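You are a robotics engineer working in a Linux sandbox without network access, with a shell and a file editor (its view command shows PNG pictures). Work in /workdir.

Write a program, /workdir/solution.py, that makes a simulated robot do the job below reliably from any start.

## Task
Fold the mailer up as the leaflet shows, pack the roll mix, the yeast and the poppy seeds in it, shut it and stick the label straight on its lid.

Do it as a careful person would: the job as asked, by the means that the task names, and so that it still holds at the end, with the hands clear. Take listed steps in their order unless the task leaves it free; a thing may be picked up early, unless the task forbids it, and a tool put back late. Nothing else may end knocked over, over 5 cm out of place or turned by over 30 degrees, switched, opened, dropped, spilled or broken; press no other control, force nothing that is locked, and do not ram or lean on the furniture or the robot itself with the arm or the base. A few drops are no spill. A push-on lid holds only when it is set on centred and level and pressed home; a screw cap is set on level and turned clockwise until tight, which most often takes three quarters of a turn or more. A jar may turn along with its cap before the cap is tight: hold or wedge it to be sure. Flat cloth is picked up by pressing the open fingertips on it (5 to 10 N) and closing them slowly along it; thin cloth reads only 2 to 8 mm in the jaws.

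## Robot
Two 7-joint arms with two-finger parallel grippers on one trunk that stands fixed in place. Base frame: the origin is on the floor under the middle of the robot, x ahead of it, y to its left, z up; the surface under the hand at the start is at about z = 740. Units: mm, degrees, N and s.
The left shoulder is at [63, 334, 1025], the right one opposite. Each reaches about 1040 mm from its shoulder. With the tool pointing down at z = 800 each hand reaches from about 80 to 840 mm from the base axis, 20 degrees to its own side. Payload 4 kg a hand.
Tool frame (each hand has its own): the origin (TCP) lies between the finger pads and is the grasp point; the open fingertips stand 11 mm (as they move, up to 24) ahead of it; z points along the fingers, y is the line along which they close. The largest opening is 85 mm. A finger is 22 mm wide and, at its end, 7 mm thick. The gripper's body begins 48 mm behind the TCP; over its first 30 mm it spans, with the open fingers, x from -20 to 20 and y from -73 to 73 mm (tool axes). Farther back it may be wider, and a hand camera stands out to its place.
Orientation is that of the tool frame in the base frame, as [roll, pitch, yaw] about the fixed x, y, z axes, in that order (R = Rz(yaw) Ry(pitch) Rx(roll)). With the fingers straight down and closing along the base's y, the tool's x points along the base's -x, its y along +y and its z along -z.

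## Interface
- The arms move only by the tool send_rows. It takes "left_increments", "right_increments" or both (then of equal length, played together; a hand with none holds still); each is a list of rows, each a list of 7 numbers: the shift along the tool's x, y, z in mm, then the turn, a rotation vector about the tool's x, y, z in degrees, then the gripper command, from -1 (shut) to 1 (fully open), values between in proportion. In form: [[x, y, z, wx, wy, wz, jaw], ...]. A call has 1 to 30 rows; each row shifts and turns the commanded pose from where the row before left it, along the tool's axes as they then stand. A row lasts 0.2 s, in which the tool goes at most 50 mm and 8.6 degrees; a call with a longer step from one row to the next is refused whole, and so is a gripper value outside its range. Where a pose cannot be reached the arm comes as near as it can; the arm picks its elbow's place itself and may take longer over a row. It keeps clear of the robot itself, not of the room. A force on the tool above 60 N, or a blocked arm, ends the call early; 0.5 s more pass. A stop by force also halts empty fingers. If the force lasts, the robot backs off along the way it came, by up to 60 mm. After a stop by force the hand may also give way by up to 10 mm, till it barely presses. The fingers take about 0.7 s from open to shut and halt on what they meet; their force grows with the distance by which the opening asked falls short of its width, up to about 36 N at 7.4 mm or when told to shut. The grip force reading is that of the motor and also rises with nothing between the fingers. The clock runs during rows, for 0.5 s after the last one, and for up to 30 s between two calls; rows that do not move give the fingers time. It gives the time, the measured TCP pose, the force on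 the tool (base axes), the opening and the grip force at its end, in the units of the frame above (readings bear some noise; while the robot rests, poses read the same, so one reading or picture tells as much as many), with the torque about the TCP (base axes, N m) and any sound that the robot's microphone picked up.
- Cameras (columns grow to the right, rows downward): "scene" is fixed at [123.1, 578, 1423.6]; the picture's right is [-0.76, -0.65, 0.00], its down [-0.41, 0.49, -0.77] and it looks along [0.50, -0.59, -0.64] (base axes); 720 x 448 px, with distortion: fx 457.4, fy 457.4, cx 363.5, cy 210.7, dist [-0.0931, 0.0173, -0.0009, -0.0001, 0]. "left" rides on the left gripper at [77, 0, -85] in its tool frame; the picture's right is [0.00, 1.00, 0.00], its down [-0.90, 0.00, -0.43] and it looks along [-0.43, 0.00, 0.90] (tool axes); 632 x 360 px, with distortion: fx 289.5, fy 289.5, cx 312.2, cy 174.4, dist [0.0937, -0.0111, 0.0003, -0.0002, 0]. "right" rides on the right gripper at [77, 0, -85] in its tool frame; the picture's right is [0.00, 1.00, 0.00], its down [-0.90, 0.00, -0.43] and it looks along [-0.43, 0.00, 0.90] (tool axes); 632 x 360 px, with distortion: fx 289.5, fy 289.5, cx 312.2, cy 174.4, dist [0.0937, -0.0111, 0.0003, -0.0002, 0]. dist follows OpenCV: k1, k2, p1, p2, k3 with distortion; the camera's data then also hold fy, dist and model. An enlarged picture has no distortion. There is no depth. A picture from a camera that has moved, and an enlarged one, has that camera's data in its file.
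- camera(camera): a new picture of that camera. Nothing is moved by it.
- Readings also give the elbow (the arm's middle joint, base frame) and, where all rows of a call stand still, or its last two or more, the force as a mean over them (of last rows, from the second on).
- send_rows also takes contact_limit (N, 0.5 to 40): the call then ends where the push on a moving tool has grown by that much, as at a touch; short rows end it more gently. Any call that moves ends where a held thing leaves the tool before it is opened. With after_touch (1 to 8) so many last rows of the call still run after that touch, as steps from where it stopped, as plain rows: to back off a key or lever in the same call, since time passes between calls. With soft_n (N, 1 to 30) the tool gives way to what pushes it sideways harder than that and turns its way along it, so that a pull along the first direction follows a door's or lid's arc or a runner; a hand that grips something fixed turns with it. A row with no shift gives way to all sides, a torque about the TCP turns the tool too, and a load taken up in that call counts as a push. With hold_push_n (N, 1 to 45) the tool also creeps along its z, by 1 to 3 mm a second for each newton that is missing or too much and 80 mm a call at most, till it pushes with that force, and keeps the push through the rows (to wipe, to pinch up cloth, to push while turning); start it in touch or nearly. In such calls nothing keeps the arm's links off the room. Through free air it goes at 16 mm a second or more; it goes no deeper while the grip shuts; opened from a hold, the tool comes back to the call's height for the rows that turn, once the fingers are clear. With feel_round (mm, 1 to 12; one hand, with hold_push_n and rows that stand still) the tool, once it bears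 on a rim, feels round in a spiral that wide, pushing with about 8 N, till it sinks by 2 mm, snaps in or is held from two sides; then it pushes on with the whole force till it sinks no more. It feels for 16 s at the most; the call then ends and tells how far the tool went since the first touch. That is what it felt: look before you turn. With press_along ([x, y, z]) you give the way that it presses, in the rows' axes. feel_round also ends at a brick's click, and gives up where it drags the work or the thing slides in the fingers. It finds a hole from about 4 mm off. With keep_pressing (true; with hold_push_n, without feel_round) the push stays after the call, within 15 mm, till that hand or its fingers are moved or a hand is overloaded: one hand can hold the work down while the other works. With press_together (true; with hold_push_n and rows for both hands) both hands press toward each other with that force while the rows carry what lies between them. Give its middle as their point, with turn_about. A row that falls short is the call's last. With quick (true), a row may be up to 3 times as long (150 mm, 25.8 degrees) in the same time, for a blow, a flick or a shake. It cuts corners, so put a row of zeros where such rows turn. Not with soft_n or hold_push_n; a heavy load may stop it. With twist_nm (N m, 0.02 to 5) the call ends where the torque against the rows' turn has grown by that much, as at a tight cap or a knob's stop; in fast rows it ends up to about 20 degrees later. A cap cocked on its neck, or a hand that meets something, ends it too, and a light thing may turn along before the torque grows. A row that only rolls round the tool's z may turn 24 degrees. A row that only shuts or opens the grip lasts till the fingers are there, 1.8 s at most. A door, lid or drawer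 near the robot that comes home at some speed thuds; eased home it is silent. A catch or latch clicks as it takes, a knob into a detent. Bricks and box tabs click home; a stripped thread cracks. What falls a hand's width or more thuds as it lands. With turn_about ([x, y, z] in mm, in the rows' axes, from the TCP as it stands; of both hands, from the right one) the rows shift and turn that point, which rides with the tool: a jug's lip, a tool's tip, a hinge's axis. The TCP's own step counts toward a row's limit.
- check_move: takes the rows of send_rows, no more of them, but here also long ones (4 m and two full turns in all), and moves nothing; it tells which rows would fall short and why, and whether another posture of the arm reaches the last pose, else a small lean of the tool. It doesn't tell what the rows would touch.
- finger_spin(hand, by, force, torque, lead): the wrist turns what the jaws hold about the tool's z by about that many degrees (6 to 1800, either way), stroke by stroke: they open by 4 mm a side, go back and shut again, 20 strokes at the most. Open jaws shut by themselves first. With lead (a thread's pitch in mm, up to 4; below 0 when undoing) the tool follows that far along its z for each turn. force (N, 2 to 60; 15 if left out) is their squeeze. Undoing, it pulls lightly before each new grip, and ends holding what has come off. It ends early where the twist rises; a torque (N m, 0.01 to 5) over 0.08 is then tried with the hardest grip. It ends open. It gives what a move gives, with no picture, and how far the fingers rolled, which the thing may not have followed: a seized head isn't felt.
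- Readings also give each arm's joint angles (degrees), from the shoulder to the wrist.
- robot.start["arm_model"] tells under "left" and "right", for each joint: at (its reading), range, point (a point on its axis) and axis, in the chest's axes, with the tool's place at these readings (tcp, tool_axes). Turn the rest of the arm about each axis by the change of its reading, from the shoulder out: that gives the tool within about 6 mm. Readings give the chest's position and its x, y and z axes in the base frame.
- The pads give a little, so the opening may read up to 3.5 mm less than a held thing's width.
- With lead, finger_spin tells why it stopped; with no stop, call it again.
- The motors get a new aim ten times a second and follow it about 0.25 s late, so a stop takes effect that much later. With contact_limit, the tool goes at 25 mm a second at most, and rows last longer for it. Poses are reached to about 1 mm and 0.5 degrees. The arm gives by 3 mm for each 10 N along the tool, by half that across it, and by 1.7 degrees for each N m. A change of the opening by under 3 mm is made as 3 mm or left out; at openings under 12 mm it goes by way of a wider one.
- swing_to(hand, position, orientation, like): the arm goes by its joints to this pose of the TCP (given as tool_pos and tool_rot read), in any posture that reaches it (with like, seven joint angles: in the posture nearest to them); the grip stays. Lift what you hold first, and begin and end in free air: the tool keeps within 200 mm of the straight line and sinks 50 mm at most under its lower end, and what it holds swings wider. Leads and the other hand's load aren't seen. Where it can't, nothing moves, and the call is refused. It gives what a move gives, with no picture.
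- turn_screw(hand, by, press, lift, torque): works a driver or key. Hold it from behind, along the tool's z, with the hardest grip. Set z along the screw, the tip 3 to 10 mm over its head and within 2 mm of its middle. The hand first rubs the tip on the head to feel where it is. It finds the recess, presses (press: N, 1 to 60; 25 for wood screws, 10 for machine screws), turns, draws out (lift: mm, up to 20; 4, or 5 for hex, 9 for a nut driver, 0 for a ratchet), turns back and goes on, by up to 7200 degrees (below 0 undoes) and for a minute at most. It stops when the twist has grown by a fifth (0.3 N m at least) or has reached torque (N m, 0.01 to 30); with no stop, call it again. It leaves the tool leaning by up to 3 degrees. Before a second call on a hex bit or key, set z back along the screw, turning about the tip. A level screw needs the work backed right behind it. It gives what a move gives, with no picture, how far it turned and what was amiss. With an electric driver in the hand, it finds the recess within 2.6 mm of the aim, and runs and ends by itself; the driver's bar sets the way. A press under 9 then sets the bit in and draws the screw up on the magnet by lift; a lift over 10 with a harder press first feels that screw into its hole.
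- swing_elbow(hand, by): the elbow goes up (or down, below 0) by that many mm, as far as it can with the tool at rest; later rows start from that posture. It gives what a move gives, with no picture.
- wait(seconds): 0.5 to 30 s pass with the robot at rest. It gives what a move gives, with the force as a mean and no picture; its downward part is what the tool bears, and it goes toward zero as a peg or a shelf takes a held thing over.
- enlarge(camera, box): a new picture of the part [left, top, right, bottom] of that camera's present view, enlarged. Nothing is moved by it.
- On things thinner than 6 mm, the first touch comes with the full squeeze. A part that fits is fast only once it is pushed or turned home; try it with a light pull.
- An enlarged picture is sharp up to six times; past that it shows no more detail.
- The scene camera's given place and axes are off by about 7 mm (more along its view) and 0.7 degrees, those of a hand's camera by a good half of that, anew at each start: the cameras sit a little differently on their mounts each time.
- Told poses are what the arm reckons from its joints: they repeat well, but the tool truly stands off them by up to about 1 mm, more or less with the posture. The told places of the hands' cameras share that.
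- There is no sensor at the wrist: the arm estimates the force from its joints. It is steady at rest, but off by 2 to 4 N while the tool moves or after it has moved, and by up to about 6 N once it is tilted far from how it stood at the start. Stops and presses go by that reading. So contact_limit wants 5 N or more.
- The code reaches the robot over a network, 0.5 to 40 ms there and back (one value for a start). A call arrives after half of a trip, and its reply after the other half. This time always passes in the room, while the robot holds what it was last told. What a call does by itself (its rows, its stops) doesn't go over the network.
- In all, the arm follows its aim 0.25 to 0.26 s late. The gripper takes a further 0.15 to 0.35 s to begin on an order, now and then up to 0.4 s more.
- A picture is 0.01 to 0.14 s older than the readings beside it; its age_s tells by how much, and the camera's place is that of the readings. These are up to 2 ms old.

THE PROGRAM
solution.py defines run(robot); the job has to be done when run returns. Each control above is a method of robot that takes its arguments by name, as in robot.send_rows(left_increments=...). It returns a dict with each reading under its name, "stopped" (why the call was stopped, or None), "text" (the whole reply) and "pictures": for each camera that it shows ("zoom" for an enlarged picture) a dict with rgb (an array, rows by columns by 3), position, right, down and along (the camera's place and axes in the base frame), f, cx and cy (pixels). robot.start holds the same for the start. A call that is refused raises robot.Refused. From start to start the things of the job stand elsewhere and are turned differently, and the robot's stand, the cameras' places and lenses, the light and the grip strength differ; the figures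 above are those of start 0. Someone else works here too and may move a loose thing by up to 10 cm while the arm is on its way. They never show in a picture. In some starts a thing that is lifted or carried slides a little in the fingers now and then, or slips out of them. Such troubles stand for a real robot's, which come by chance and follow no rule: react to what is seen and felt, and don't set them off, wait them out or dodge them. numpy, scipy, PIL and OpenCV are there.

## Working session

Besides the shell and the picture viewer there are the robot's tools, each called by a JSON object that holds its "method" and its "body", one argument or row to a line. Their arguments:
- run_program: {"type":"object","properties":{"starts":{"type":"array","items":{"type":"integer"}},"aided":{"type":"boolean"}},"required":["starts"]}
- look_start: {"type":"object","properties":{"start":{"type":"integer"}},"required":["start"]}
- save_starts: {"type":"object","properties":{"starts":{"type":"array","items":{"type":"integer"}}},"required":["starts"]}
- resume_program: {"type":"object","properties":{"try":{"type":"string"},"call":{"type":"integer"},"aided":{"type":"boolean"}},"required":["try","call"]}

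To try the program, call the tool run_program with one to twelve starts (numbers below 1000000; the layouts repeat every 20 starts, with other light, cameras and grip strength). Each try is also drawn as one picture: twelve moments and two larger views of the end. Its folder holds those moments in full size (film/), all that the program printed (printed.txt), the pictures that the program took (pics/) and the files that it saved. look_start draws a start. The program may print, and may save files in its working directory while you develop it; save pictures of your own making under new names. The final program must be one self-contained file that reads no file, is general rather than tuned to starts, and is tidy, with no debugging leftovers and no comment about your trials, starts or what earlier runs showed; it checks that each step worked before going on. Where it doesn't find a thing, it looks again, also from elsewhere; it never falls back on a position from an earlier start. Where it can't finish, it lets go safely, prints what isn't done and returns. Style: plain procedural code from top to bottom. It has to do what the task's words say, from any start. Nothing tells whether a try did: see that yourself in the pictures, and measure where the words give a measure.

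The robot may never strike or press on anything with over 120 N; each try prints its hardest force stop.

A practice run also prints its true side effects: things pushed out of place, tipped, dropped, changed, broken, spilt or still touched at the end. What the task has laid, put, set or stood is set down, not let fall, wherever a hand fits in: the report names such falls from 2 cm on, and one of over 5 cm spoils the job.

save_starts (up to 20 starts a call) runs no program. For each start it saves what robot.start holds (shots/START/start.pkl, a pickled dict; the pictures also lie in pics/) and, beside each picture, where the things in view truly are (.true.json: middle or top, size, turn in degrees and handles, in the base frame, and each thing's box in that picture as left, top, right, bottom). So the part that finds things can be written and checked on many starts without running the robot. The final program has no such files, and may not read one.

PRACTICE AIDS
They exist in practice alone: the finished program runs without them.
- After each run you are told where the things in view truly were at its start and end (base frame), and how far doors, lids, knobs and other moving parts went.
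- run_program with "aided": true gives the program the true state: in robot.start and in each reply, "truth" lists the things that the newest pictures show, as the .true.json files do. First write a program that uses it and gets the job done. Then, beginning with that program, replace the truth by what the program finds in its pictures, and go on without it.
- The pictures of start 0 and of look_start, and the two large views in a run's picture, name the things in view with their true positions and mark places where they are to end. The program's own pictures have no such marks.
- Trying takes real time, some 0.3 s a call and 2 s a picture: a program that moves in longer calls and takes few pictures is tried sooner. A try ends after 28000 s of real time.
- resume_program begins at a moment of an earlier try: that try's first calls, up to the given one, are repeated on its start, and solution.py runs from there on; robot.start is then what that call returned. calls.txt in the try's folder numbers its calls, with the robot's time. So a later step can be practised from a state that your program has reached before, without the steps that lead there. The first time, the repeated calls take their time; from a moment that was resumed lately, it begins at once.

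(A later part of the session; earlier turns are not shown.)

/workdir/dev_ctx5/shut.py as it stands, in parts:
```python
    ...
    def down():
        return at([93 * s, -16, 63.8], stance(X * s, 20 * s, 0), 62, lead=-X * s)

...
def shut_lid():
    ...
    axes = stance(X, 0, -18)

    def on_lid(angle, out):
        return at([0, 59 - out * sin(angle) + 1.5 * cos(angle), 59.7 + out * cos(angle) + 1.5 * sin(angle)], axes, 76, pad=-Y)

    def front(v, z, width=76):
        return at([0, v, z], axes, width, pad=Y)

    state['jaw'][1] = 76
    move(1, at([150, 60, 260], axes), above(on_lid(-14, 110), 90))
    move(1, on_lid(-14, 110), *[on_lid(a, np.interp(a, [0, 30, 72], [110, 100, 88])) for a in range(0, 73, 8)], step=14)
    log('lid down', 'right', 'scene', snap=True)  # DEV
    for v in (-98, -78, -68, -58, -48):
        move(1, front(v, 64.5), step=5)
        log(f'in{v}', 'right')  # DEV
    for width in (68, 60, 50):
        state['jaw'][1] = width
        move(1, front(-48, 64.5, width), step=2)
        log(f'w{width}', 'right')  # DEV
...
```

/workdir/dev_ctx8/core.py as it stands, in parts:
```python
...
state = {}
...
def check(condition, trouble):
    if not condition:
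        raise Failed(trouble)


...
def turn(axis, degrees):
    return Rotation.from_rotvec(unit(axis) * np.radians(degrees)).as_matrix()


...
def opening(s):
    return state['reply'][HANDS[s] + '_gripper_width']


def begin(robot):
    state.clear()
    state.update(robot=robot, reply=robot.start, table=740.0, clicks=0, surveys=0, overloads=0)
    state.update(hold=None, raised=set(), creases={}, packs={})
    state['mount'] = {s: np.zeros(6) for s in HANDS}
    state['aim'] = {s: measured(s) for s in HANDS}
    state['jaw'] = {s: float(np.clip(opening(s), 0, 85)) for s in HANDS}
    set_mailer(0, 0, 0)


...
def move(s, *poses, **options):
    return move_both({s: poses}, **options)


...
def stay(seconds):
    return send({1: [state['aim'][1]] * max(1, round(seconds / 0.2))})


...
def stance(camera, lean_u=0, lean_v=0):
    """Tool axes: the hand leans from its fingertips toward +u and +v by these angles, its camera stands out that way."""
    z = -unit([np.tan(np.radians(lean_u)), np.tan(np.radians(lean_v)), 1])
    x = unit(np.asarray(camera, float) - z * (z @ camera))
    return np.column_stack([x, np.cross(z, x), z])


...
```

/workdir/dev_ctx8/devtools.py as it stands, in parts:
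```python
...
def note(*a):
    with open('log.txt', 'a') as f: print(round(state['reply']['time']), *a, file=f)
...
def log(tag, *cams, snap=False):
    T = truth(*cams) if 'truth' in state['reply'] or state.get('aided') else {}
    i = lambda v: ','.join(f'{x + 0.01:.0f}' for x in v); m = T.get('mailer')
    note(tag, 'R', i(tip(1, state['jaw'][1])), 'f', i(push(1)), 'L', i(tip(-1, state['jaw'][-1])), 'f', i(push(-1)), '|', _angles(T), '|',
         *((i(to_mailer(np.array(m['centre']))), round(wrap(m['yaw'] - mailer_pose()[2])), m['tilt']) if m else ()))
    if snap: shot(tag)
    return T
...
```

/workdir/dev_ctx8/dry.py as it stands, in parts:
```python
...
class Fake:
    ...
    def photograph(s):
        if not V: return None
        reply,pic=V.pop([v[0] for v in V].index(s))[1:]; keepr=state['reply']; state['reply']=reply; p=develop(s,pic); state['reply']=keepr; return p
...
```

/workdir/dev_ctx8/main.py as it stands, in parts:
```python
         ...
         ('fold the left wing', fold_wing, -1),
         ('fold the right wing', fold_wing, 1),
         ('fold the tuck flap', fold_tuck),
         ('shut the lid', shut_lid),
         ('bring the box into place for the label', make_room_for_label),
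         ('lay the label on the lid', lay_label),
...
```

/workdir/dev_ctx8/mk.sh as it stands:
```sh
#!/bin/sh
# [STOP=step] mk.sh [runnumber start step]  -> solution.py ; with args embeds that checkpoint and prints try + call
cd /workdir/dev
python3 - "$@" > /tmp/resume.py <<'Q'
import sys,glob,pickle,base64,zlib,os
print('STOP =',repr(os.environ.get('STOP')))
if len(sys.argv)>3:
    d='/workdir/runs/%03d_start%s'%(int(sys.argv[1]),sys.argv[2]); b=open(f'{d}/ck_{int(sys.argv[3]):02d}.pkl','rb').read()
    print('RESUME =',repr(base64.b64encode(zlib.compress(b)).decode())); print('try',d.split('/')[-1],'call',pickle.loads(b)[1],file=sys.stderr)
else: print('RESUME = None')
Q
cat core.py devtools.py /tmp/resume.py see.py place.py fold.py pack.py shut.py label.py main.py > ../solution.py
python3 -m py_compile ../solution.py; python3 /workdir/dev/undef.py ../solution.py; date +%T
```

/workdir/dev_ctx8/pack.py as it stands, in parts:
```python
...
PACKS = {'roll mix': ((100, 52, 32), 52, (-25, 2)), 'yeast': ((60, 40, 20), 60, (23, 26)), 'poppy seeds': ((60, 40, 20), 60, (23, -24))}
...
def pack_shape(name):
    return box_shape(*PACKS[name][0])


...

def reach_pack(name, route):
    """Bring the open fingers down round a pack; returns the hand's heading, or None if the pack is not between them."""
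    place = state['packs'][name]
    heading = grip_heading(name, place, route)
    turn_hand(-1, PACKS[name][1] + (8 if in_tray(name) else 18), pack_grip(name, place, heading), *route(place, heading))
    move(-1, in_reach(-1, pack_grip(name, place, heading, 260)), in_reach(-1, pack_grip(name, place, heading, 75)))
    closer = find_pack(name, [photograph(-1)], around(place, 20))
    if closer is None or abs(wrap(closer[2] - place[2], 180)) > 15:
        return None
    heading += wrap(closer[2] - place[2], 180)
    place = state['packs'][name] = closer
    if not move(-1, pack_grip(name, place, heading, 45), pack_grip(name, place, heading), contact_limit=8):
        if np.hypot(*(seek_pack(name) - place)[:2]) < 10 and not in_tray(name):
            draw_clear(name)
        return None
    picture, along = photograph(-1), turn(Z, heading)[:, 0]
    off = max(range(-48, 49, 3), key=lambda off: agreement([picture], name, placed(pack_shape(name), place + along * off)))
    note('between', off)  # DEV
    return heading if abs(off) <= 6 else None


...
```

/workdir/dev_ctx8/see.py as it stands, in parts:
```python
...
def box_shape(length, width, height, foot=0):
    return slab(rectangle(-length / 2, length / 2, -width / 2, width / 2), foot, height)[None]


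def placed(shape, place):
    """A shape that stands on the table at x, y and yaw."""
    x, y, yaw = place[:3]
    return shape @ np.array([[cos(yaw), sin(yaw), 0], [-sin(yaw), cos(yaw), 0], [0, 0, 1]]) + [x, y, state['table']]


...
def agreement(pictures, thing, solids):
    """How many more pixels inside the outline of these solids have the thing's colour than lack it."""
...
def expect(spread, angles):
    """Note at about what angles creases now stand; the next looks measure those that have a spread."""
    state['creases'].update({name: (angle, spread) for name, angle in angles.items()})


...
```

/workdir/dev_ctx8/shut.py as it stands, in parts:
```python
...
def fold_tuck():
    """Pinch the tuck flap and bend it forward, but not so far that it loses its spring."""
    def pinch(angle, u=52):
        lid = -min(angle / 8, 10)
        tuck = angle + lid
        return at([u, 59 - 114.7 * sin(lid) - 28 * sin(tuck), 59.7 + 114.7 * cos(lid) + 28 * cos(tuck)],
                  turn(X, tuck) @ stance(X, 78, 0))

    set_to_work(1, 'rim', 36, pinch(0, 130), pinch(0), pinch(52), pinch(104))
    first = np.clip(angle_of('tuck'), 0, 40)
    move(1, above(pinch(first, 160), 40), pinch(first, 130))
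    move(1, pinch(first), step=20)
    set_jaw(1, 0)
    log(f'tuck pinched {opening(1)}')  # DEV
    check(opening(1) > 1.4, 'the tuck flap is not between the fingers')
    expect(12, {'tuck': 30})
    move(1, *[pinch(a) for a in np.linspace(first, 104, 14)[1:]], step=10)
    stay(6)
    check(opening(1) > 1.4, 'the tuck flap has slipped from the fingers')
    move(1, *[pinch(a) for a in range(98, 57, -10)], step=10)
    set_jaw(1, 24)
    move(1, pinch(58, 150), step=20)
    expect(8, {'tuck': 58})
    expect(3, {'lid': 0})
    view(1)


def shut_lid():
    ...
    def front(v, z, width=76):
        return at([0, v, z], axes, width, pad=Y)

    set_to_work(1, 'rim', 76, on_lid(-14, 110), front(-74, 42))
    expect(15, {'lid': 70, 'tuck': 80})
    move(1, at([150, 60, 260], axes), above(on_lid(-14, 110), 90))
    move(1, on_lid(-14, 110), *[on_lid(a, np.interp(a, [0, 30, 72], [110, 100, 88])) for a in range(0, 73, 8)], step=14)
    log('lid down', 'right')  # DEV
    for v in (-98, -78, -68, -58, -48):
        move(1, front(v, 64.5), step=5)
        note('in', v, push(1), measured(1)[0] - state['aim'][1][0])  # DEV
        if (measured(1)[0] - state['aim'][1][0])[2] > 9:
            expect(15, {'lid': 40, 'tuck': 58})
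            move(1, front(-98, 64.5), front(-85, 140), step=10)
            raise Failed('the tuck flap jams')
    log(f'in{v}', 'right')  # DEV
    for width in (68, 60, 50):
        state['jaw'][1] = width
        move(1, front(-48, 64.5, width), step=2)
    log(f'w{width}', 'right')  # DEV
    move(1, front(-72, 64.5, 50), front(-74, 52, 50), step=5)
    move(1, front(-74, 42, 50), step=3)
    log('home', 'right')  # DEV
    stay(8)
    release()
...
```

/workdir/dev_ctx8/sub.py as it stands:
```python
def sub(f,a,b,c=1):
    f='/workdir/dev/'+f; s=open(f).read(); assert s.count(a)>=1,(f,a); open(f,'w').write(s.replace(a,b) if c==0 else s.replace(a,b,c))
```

```bash
cd /workdir/dev; cat > /tmp/ed.py <<'E'
from sub import sub
sub('pack.py','''    picture, along = photograph(-1), turn(Z, heading)[:, 0]
    off = max(range(-48, 49, 3), key=lambda off: agreement([picture], name, placed(pack_shape(name), place + along * off)))
    note('between', off)  # DEV
    return heading if abs(off) <= 6 else None
''','''    return heading if between_fingers(name, heading) else None
''')
sub('pack.py','''def reach_pack(name, route):''','''def between_fingers(name, heading):
    """Whether a pack still lies where the fingers came down. In shade only its top shows its colour."""
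    picture, along, place, size = photograph(-1), turn(Z, heading)[:, 0], state['packs'][name], PACKS[name][0]
    offsets = [max(range(-48, 49, 3), key=lambda off: agreement([picture], name, placed(shape, place + along * off)))
               for shape in (box_shape(*size), box_shape(*size, foot=size[2]))]
    note('between', offsets)  # DEV
    found_there_twice = np.hypot(*(place - state['reached'])[:2]) < 5
    state['reached'] = place
    return found_there_twice or min(map(abs, offsets)) <= 6


def reach_pack(name, route):''')
sub('core.py',"creases={}, packs={})","creases={}, packs={}, reached=np.zeros(3))")
sub('shut.py',"turn(X, tuck) @ stance(X, 78, 0))","turn(X, tuck) @ stance(X, 76, 0))")
sub('shut.py',"pinch(52), pinch(104))","pinch(60), pinch(122))")
sub('shut.py',"np.linspace(first, 104, 14)","np.linspace(first, 122, 17)")
sub('shut.py',"    stay(6)\n    check(opening(1) > 1.4, 'the tuck flap has slipped","    stay(6)\n    log('tuck over', 'left')  # DEV\n    check(opening(1) > 1.4, 'the tuck flap has slipped")
sub('shut.py',"range(98, 57, -10)","range(118, 67, -10)")
sub('shut.py',"pinch(58, 150)","pinch(68, 150)")
sub('shut.py',"expect(8, {'tuck': 58})","expect(8, {'tuck': 68})")
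sub('shut.py',"{'lid': 40, 'tuck': 58}","{'lid': 40, 'tuck': 68}")
sub('shut.py','''    for v in (-98, -78, -68, -58, -48):
        move(1, front(v, 64.5), step=5)
''','''    for v, width in ((-98, 76), (-78, 76), (-68, 76), (-58, 76), (-48, 70)):
        state['jaw'][1] = width
        move(1, front(v, 64.5, width), step=5)
''')
sub('shut.py',"            move(1, front(-98, 64.5), front(-85, 140), step=10)\n","            state['jaw'][1] = 76\n            move(1, front(-98, 64.5), front(-85, 140), step=10)\n")
sub('shut.py',"(68, 60, 50)","(64, 58, 50)")
sub('main.py',"""         ('fold the right wing', fold_wing, 1),
         ('fold the tuck flap', fold_tuck),
""","""         ('fold the tuck flap', fold_tuck),
         ('fold the right wing', fold_wing, 1),
""")
E
PYTHONPATH=. python3 /tmp/ed.py; cd ..; cat dev/label.py dev/place.py; dev/mk.sh; python3 dev/dry.py 0 3 2>&1 | tail -8
```

```text
# ---------------------------------------------------------------- the label

LABEL_SIDE = 95
FEEDER_TOP = 75
# Where the fingertips pinch the label, in its own frame, and where it goes, in the mailer's.
LABEL_CORNER = vec(30, -41, 0)
LABEL_PLACE = vec(22, 2, 61.5)
# How it droops from a pinch at that corner: its middle's shift, its tilt about u and v, and its turn.
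DROOP = vec(6, -3, -17, -21, -13, 0.3)


def find_label(pictures, height=FEEDER_TOP, allowed=True):
    """The place of the label where it lies level at a height; its front is the side toward the robot."""
    return find(pictures, 'label', box_shape(LABEL_SIDE, LABEL_SIDE, height, height - 0.5), range(-135, -45, 5), allowed)


def seek_label():
    for place in [state['feeder']] + [vec(x, y) for x, y in ((500, -250), (680, -250), (680, -430), (500, -430))]:
        if place is not None:
            place = find_label([look_down(1, place)])
        if place is not None:
            state['feeder'] = place
            return place
    raise Failed('the label is not found')


def label_on_lid():
    """The middle of the label on the lid, in the mailer's frame, and its turn; or None."""
    place = find_label([look_down(-1, state['origin'])], LABEL_PLACE[2] - 1, footprint(present_shape(), mailer_pose()))
    return None if place is None else vec(*to_mailer(vec(*place[:2], 0))[:2], wrap(place[2] - mailer_pose()[2], 90))


def label_grip(heading, pitch=6):
    """Tool axes in the label's frame for a level pinch that comes from its front right."""
    z = vec(0, cos(pitch), -sin(pitch))
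    return turn(Z, heading) @ np.column_stack([X, np.cross(z, X), z])


def on_feeder(place, heading, back=0, up=0):
    axes = turn(Z, place[2]) @ label_grip(heading)
    return placed(LABEL_CORNER + Z * (FEEDER_TOP - 1 + up), place) - axes @ (spot(axes) + Z * back), axes


def push_box(s, toward, distance):
    """Push the shut box across the table with the tips of the open fingers."""
    axes, half = stance(-toward, *(-8 * toward[:2])), abs(toward @ vec(99.5, 60.5, 0))

    def pose(gone, height):
        return at(toward * (gone - half) + Z * height, axes, 85, lead=toward)

    park(-s)
    prepare(s, 85, pose(-25, 25), pose(distance, 25))
    move(s, pose(-25, 130), pose(-25, 75))
    check(move(s, pose(-25, 25), contact_limit=10), 'there is no room for the fingers beside the box')
    move(s, pose(distance, 25), step=15)
    move(s, pose(distance - 15, 25), pose(distance - 15, 130))
    set_mailer(*to_world(toward * distance)[:2], mailer_pose()[2])
    view(s)


def make_room_for_label():
    """The level hand needs the box well ahead of the robot and clear of the feeder."""
    goal = vec(560, max(seek_label()[1] + 400, 70))
    for s, toward, axis in ((1, -X, 1), (-1, Y, 0)):
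        if state['origin'][axis] < goal[axis] - 10:
            push_box(s, toward, goal[axis] - state['origin'][axis])
    check(np.all(state['origin'][:2] > goal - 25), 'the box is not where the label can be laid on it')


def take_label():
    """Pinch the label's free corner and peel it off the feeder; returns the hand's heading in the label's frame."""
    place = seek_label()

    def way(heading):
        return [on_feeder(place, heading, 50, 150), on_feeder(place, heading, 50), on_feeder(place, heading),
                at(LABEL_PLACE + LABEL_CORNER, label_grip(heading, 16)), at(LABEL_PLACE + LABEL_CORNER + Z * 100, label_grip(heading))]

    def worth(heading):
        wrist = min((position - 309.5 * axes[:, 2])[0] for position, axes in way(heading))
        return min(best_swivel(1, way(heading))[1], (wrist - 140) / 4, 12) - abs(heading - 65) / 10

    heading = max(range(35, 100, 5), key=worth)
    note('heading', heading, worth(heading))  # DEV
    state['jaw'][1] = 26
    swing(1, *way(heading))
    move(1, on_feeder(place, heading, 50, -4))
    move(1, on_feeder(place, heading), step=10)
    set_jaw(1, 0)
    move(1, on_feeder(place, heading, 0, 90), step=5)
    where('lifted', 'label', 'right', 'scene')  # DEV
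    return heading


def hanging_label(corner):
    """How far the label in the right hand hangs from where it should, along u and v and in its turn."""
    picture, pinch = photograph(-1), tip(1)

    def sheet(values):
        droop = cv2.Rodrigues(np.radians([*(DROOP[3:5] + values[4:]), 0]))[0] @ turn(Z, DROOP[5])
        points = (box_shape(LABEL_SIDE, LABEL_SIDE, 0.2) @ droop.T + DROOP[:3] - corner) @ turn(Z, values[2]).T
        return (points + pinch + values[[0, 1, 3]]) @ state['frame'].T + state['origin']

    guess = max((vec(u, v, twist, 0, 0, 0) for u in (-10, 0, 10) for v in (-10, 0, 10) for twist in range(-30, 31, 6)),
                key=lambda values: agreement([picture], 'label', sheet(values)))
    values, _, matched = fit([picture], 'label', lambda values: [project(picture, sheet(values))], guess, [8, 8, 6, 1, 2, 2], (16, 8, 5, 3))
    note(f'hanging {values} m={matched:.2f}')  # DEV
    check(matched > 0.4, 'the label is not seen in the fingers')
    return values[:3]


def lay_label():
    """Lower the label by its corner till it lies on the lid, tack its middle down and draw the fingers out."""
    def held(u, v, z, pitch=6):
        return at(LABEL_PLACE + corner + [u, v, z], label_grip(heading, pitch))

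    watch, tacking = at([-60, 0, 130], stance(X, -55, 0)), stance(X, -20, 0)
    park(1)
    prepare(-1, 0, watch, at(LABEL_PLACE, tacking))
    if label_on_lid() is not None:
        return
    park(-1)
    corner, heading = LABEL_CORNER, take_label()
    move(-1, above(watch, 100), watch)
    move(1, held(-7, 7, 100), step=15, angle=4)
    for _ in range(3):
        move(1, held(-7, 7, 70), step=6, angle=2)
        stay(1)
        u, v, twist = hanging_label(corner)
        where('hang', 'label', 'left')  # DEV
        if np.hypot(u, v) < 3 and abs(twist) < 1.5:
            break
        corner, heading = corner - turn(Z, -twist) @ vec(u, v, 0), heading - twist
    move(1, *[held(*step) for step in ((-7, 7, 45), (-5, 4, 35, 9), (-3, 2, 25, 12), (-2, 0, 15, 15), (-2, -1, 10, 16))], step=3)
    where('laid', 'label', 'left')  # DEV
    move(-1, at(LABEL_PLACE + Z * 28, tacking), at(LABEL_PLACE + Z * 8, tacking))
    press_down(12, -1)
    set_jaw(1, 16)
    back = -label_grip(heading, 0)[:2, 2]
    move(1, held(*back * 6, 16, 16), held(*back * 40, 16, 16), step=3)
    rise(100, -1)
    park(-1)
    shift(1, Z * 20)
    shift(1, vec(50, 0, 90))
    swing(1, park_pose(1, stance(-Y)))
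    check(label_on_lid() is not None, 'the label is not on the lid')


def press_label():
    """Press the label on all over."""
    axes = stance(X)
    state['jaw'][-1] = 0
    label = label_on_lid()
    check(label is not None, 'the label is not on the lid')
    for u in (0, -32, 32):
        for v in (0, -32, 32):
            point = vec(*label[:2], LABEL_PLACE[2]) + turn(Z, label[2]) @ vec(u, v, 0)
            move(-1, at(point + Z * 12, axes))
            move(-1, at(point - Z * 12, axes), step=3, contact_limit=8)
            stay(0.6)
            rise(75, -1)
    view(-1)
    label = label_on_lid()
    note('label', label)  # DEV
    where('end', 'label', 'left')  # DEV
    log('end', 'left', 'scene', snap=True)  # DEV
    check(label is not None and abs(label[2]) < 5, 'the label is not straight on the lid')
    hover(-1, (to_world([-380, 0, 290]), state['aim'][-1][1]))


# ---------------------------------------------------------------- making room

def zone(*rectangles):
    return np.array([slab(rectangle(*sides), 0, 1) for sides in rectangles])


# The room that the hands need round the mailer: free of fixtures, free of packs, and free for lifting the left side.
HAND_ROOM = zone((0, 272, -65, 65), (0, 250, -170, 170), (-100, 195, 0, 285))
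FOLD_ROOM = zone((-235, 235, -75, 75), (-190, 190, -145, 145), (-150, 150, 0, 295))
SIDE_ROOM = zone((-262, 0, -80, 80), (-190, 190, -145, 145), (-150, 150, 0, 200))
# The cameras' first places: ahead, out to the hand's side, their heading and their lean.
SURVEY = ((520, 470, 90, -8), (600, 130, 0, -5), (520, -30, -90, 0))


def survey():
    """Look the table over from several sides, each time from other places."""
    pictures, aside = [], vec(-40, 0, 20) * state['surveys']
    state['surveys'] += 1
    for s, places in ((1, SURVEY[:1]), (-1, SURVEY[::-1]), (1, SURVEY[1:])):
        for ahead, out, heading, lean in places:
            axes = turn(Z, -s * heading) @ stance(X, lean, 0)
            swing(s, (vec(ahead, -s * out, state['table'] + 450) + aside - axes @ CAMERA, axes))
            pictures.append(photograph(s))
    calibrate(pictures)
    bare = (top_view(pictures, 'wood')[0] > 0.45) | footprint(present_shape(), mailer_pose(), 12)
    for name in PACKS:
        state['packs'][name] = find_pack(name, pictures, clearance(~bare) < 50)
    bare = clearance(clearance(~(bare | packs_footprint(25))) < 9) > 9
    off_table = (bare[:, abs(GRID[1][0]) < 500].mean(1) < 0.55) & (GRID[0][:, 0] < state['origin'][0])
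    state['edge'] = GRID[0][off_table, 0].max(initial=GRID[0].min()) + CELL / 2
    state['bare'] = bare | (GRID[0] < state['edge'] + 10)
    state['feeder'] = find_label(pictures)
    note('edge', state['edge'])  # DEV
    park(1)
    for name in PACKS:
        if state['packs'][name] is None:
            seek_pack(name)


def packs_footprint(margin, *but):
    return np.any([footprint(pack_shape(name), place, margin) for name, place in state['packs'].items()
                   if place is not None and name not in but] + [np.zeros(GRID[0].shape, bool)], 0)


def packs_within(area):
    return [name for name, place in state['packs'].items() if (footprint(pack_shape(name), place) & area).any()]


def left_side_place(place):
    """The left arm cannot press the left wall home close to its shoulder; the mailer may have to go to the right for that."""
    return vec(place[0], min(place[1], 52 + 0.8 * (place[0] - 410)), place[2])


def folding_room(place):
    return footprint(FOLD_ROOM, place) | footprint(SIDE_ROOM, left_side_place(place))


def next_stroke(place, goal, pivot):
    """Where one stroke takes the blank. A large turn is made in parts, about a pivot that has room round it."""
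    twist = wrap(goal[2] - place[2])
    if abs(twist) <= 45:
        return vec(*goal[:2], place[2] + twist)
    middle = place[:2] + 60 * turn(Z, place[2])[:2, 1]
    yaw = place[2] + 45 * np.sign(twist) * (np.linalg.norm(middle - pivot) < 25)
    return vec(*(pivot - 60 * turn(Z, yaw)[:2, 1]), yaw)


def slide_blank(target):
    """Slide and turn the flat blank under the fingertips of both hands."""
    start = mailer_pose()
    points = np.array([(u * k, v, 0) for u, v in ((150, 0), (115, 85), (115, -85), (95, 185), (0, 215), (0, -85)) for k in (1, -1)], float)
    ends = np.array([placed(points, place) for place in (start, target)])
    off_table = ends[..., 0].min(0) < max(state['edge'] + 30, 280)
    downs = {s: at(points[np.argmin(s * ends[..., 1].sum(0) + 1e4 * off_table)] + Z * 7,
                   turn(Z, -(start[2] + target[2]) / 2) @ stance(-Y * s)) for s in HANDS}
    for s in HANDS:
        if state['aim'][s][1][:, 0] @ downs[s][1][:, 0] < 0.5 or state['jaw'][s]:
            turn_hand(s, 0, downs[s])
    move_both({s: [above(downs[s], 150)] for s in HANDS})
    if not look(1, -1) or np.linalg.norm(mailer_pose() - start) > 12:
        return
    move_both({s: [downs[s]] for s in HANDS})
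    press_down(11, 1, -1)
    held = {s: (to_mailer(state['aim'][s][0]), state['frame'].T @ state['aim'][s][1]) for s in HANDS}
    ways = {s: [] for s in HANDS}
    for k in np.linspace(0.14, 1.12, 8):
        set_mailer(*(start + (target - start) * [min(1.12, 1.5 * k), min(1.12, 1.5 * k), k]))
        for s in HANDS:
            ways[s].append((to_world(held[s][0]), state['frame'] @ held[s][1]))
    move_both(ways, step=12, angle=3)
    set_mailer(*target)
    rise(220, 1, -1)


def place_blank():
    """Bring the blank square in front of the robot, where the hands have room to fold it."""
    places = [vec(max(state['edge'] + 145, 410), y, -90) for y in range(-50, 201, 5)]
    goal = min(places, key=lambda place: 20 * (footprint(HAND_ROOM, place) > state['bare']).sum()
               + 60 * len(packs_within(folding_room(place))) + abs(place[1] - 20))
    room = np.minimum(clearance(state['bare']), 255) - 0.1 * np.hypot(GRID[0] - goal[0] - 60, GRID[1] - goal[1])
    best = np.where(GRID[0] > max(state['edge'] + 170, 420), room, -np.inf).argmax()
    pivot = vec(GRID[0].flat[best], GRID[1].flat[best])
    note('goal', goal, 'pivot', pivot)  # DEV
    for _ in range(12):
        place, swept = mailer_pose(), folding_room(goal)
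        if np.linalg.norm(place[:2] - goal[:2]) < 9 and abs(wrap(place[2] - goal[2])) < 3:
            return
        for _ in range(6):
            before, place = place, next_stroke(place, goal, pivot)
            for k in np.linspace(0.2, 1, 5):
                swept |= footprint(present_shape(), before + (place - before) * k, 6)
        for name in packs_within(swept):
            park(1)
            set_aside(name, swept)
        slide_blank(next_stroke(mailer_pose(), goal, pivot))
        if not look(1, -1):
            park(1)
            view(-1)
    raise Failed('the blank cannot be brought into place')
06:17:59
0 986 edge 358.0 | goal [503.  55. -90.] pi | heading 75 11.0
     {}
3 922 edge 310.0 | goal [455.  45. -90.] pi | heading 75 11.0
     {}
```

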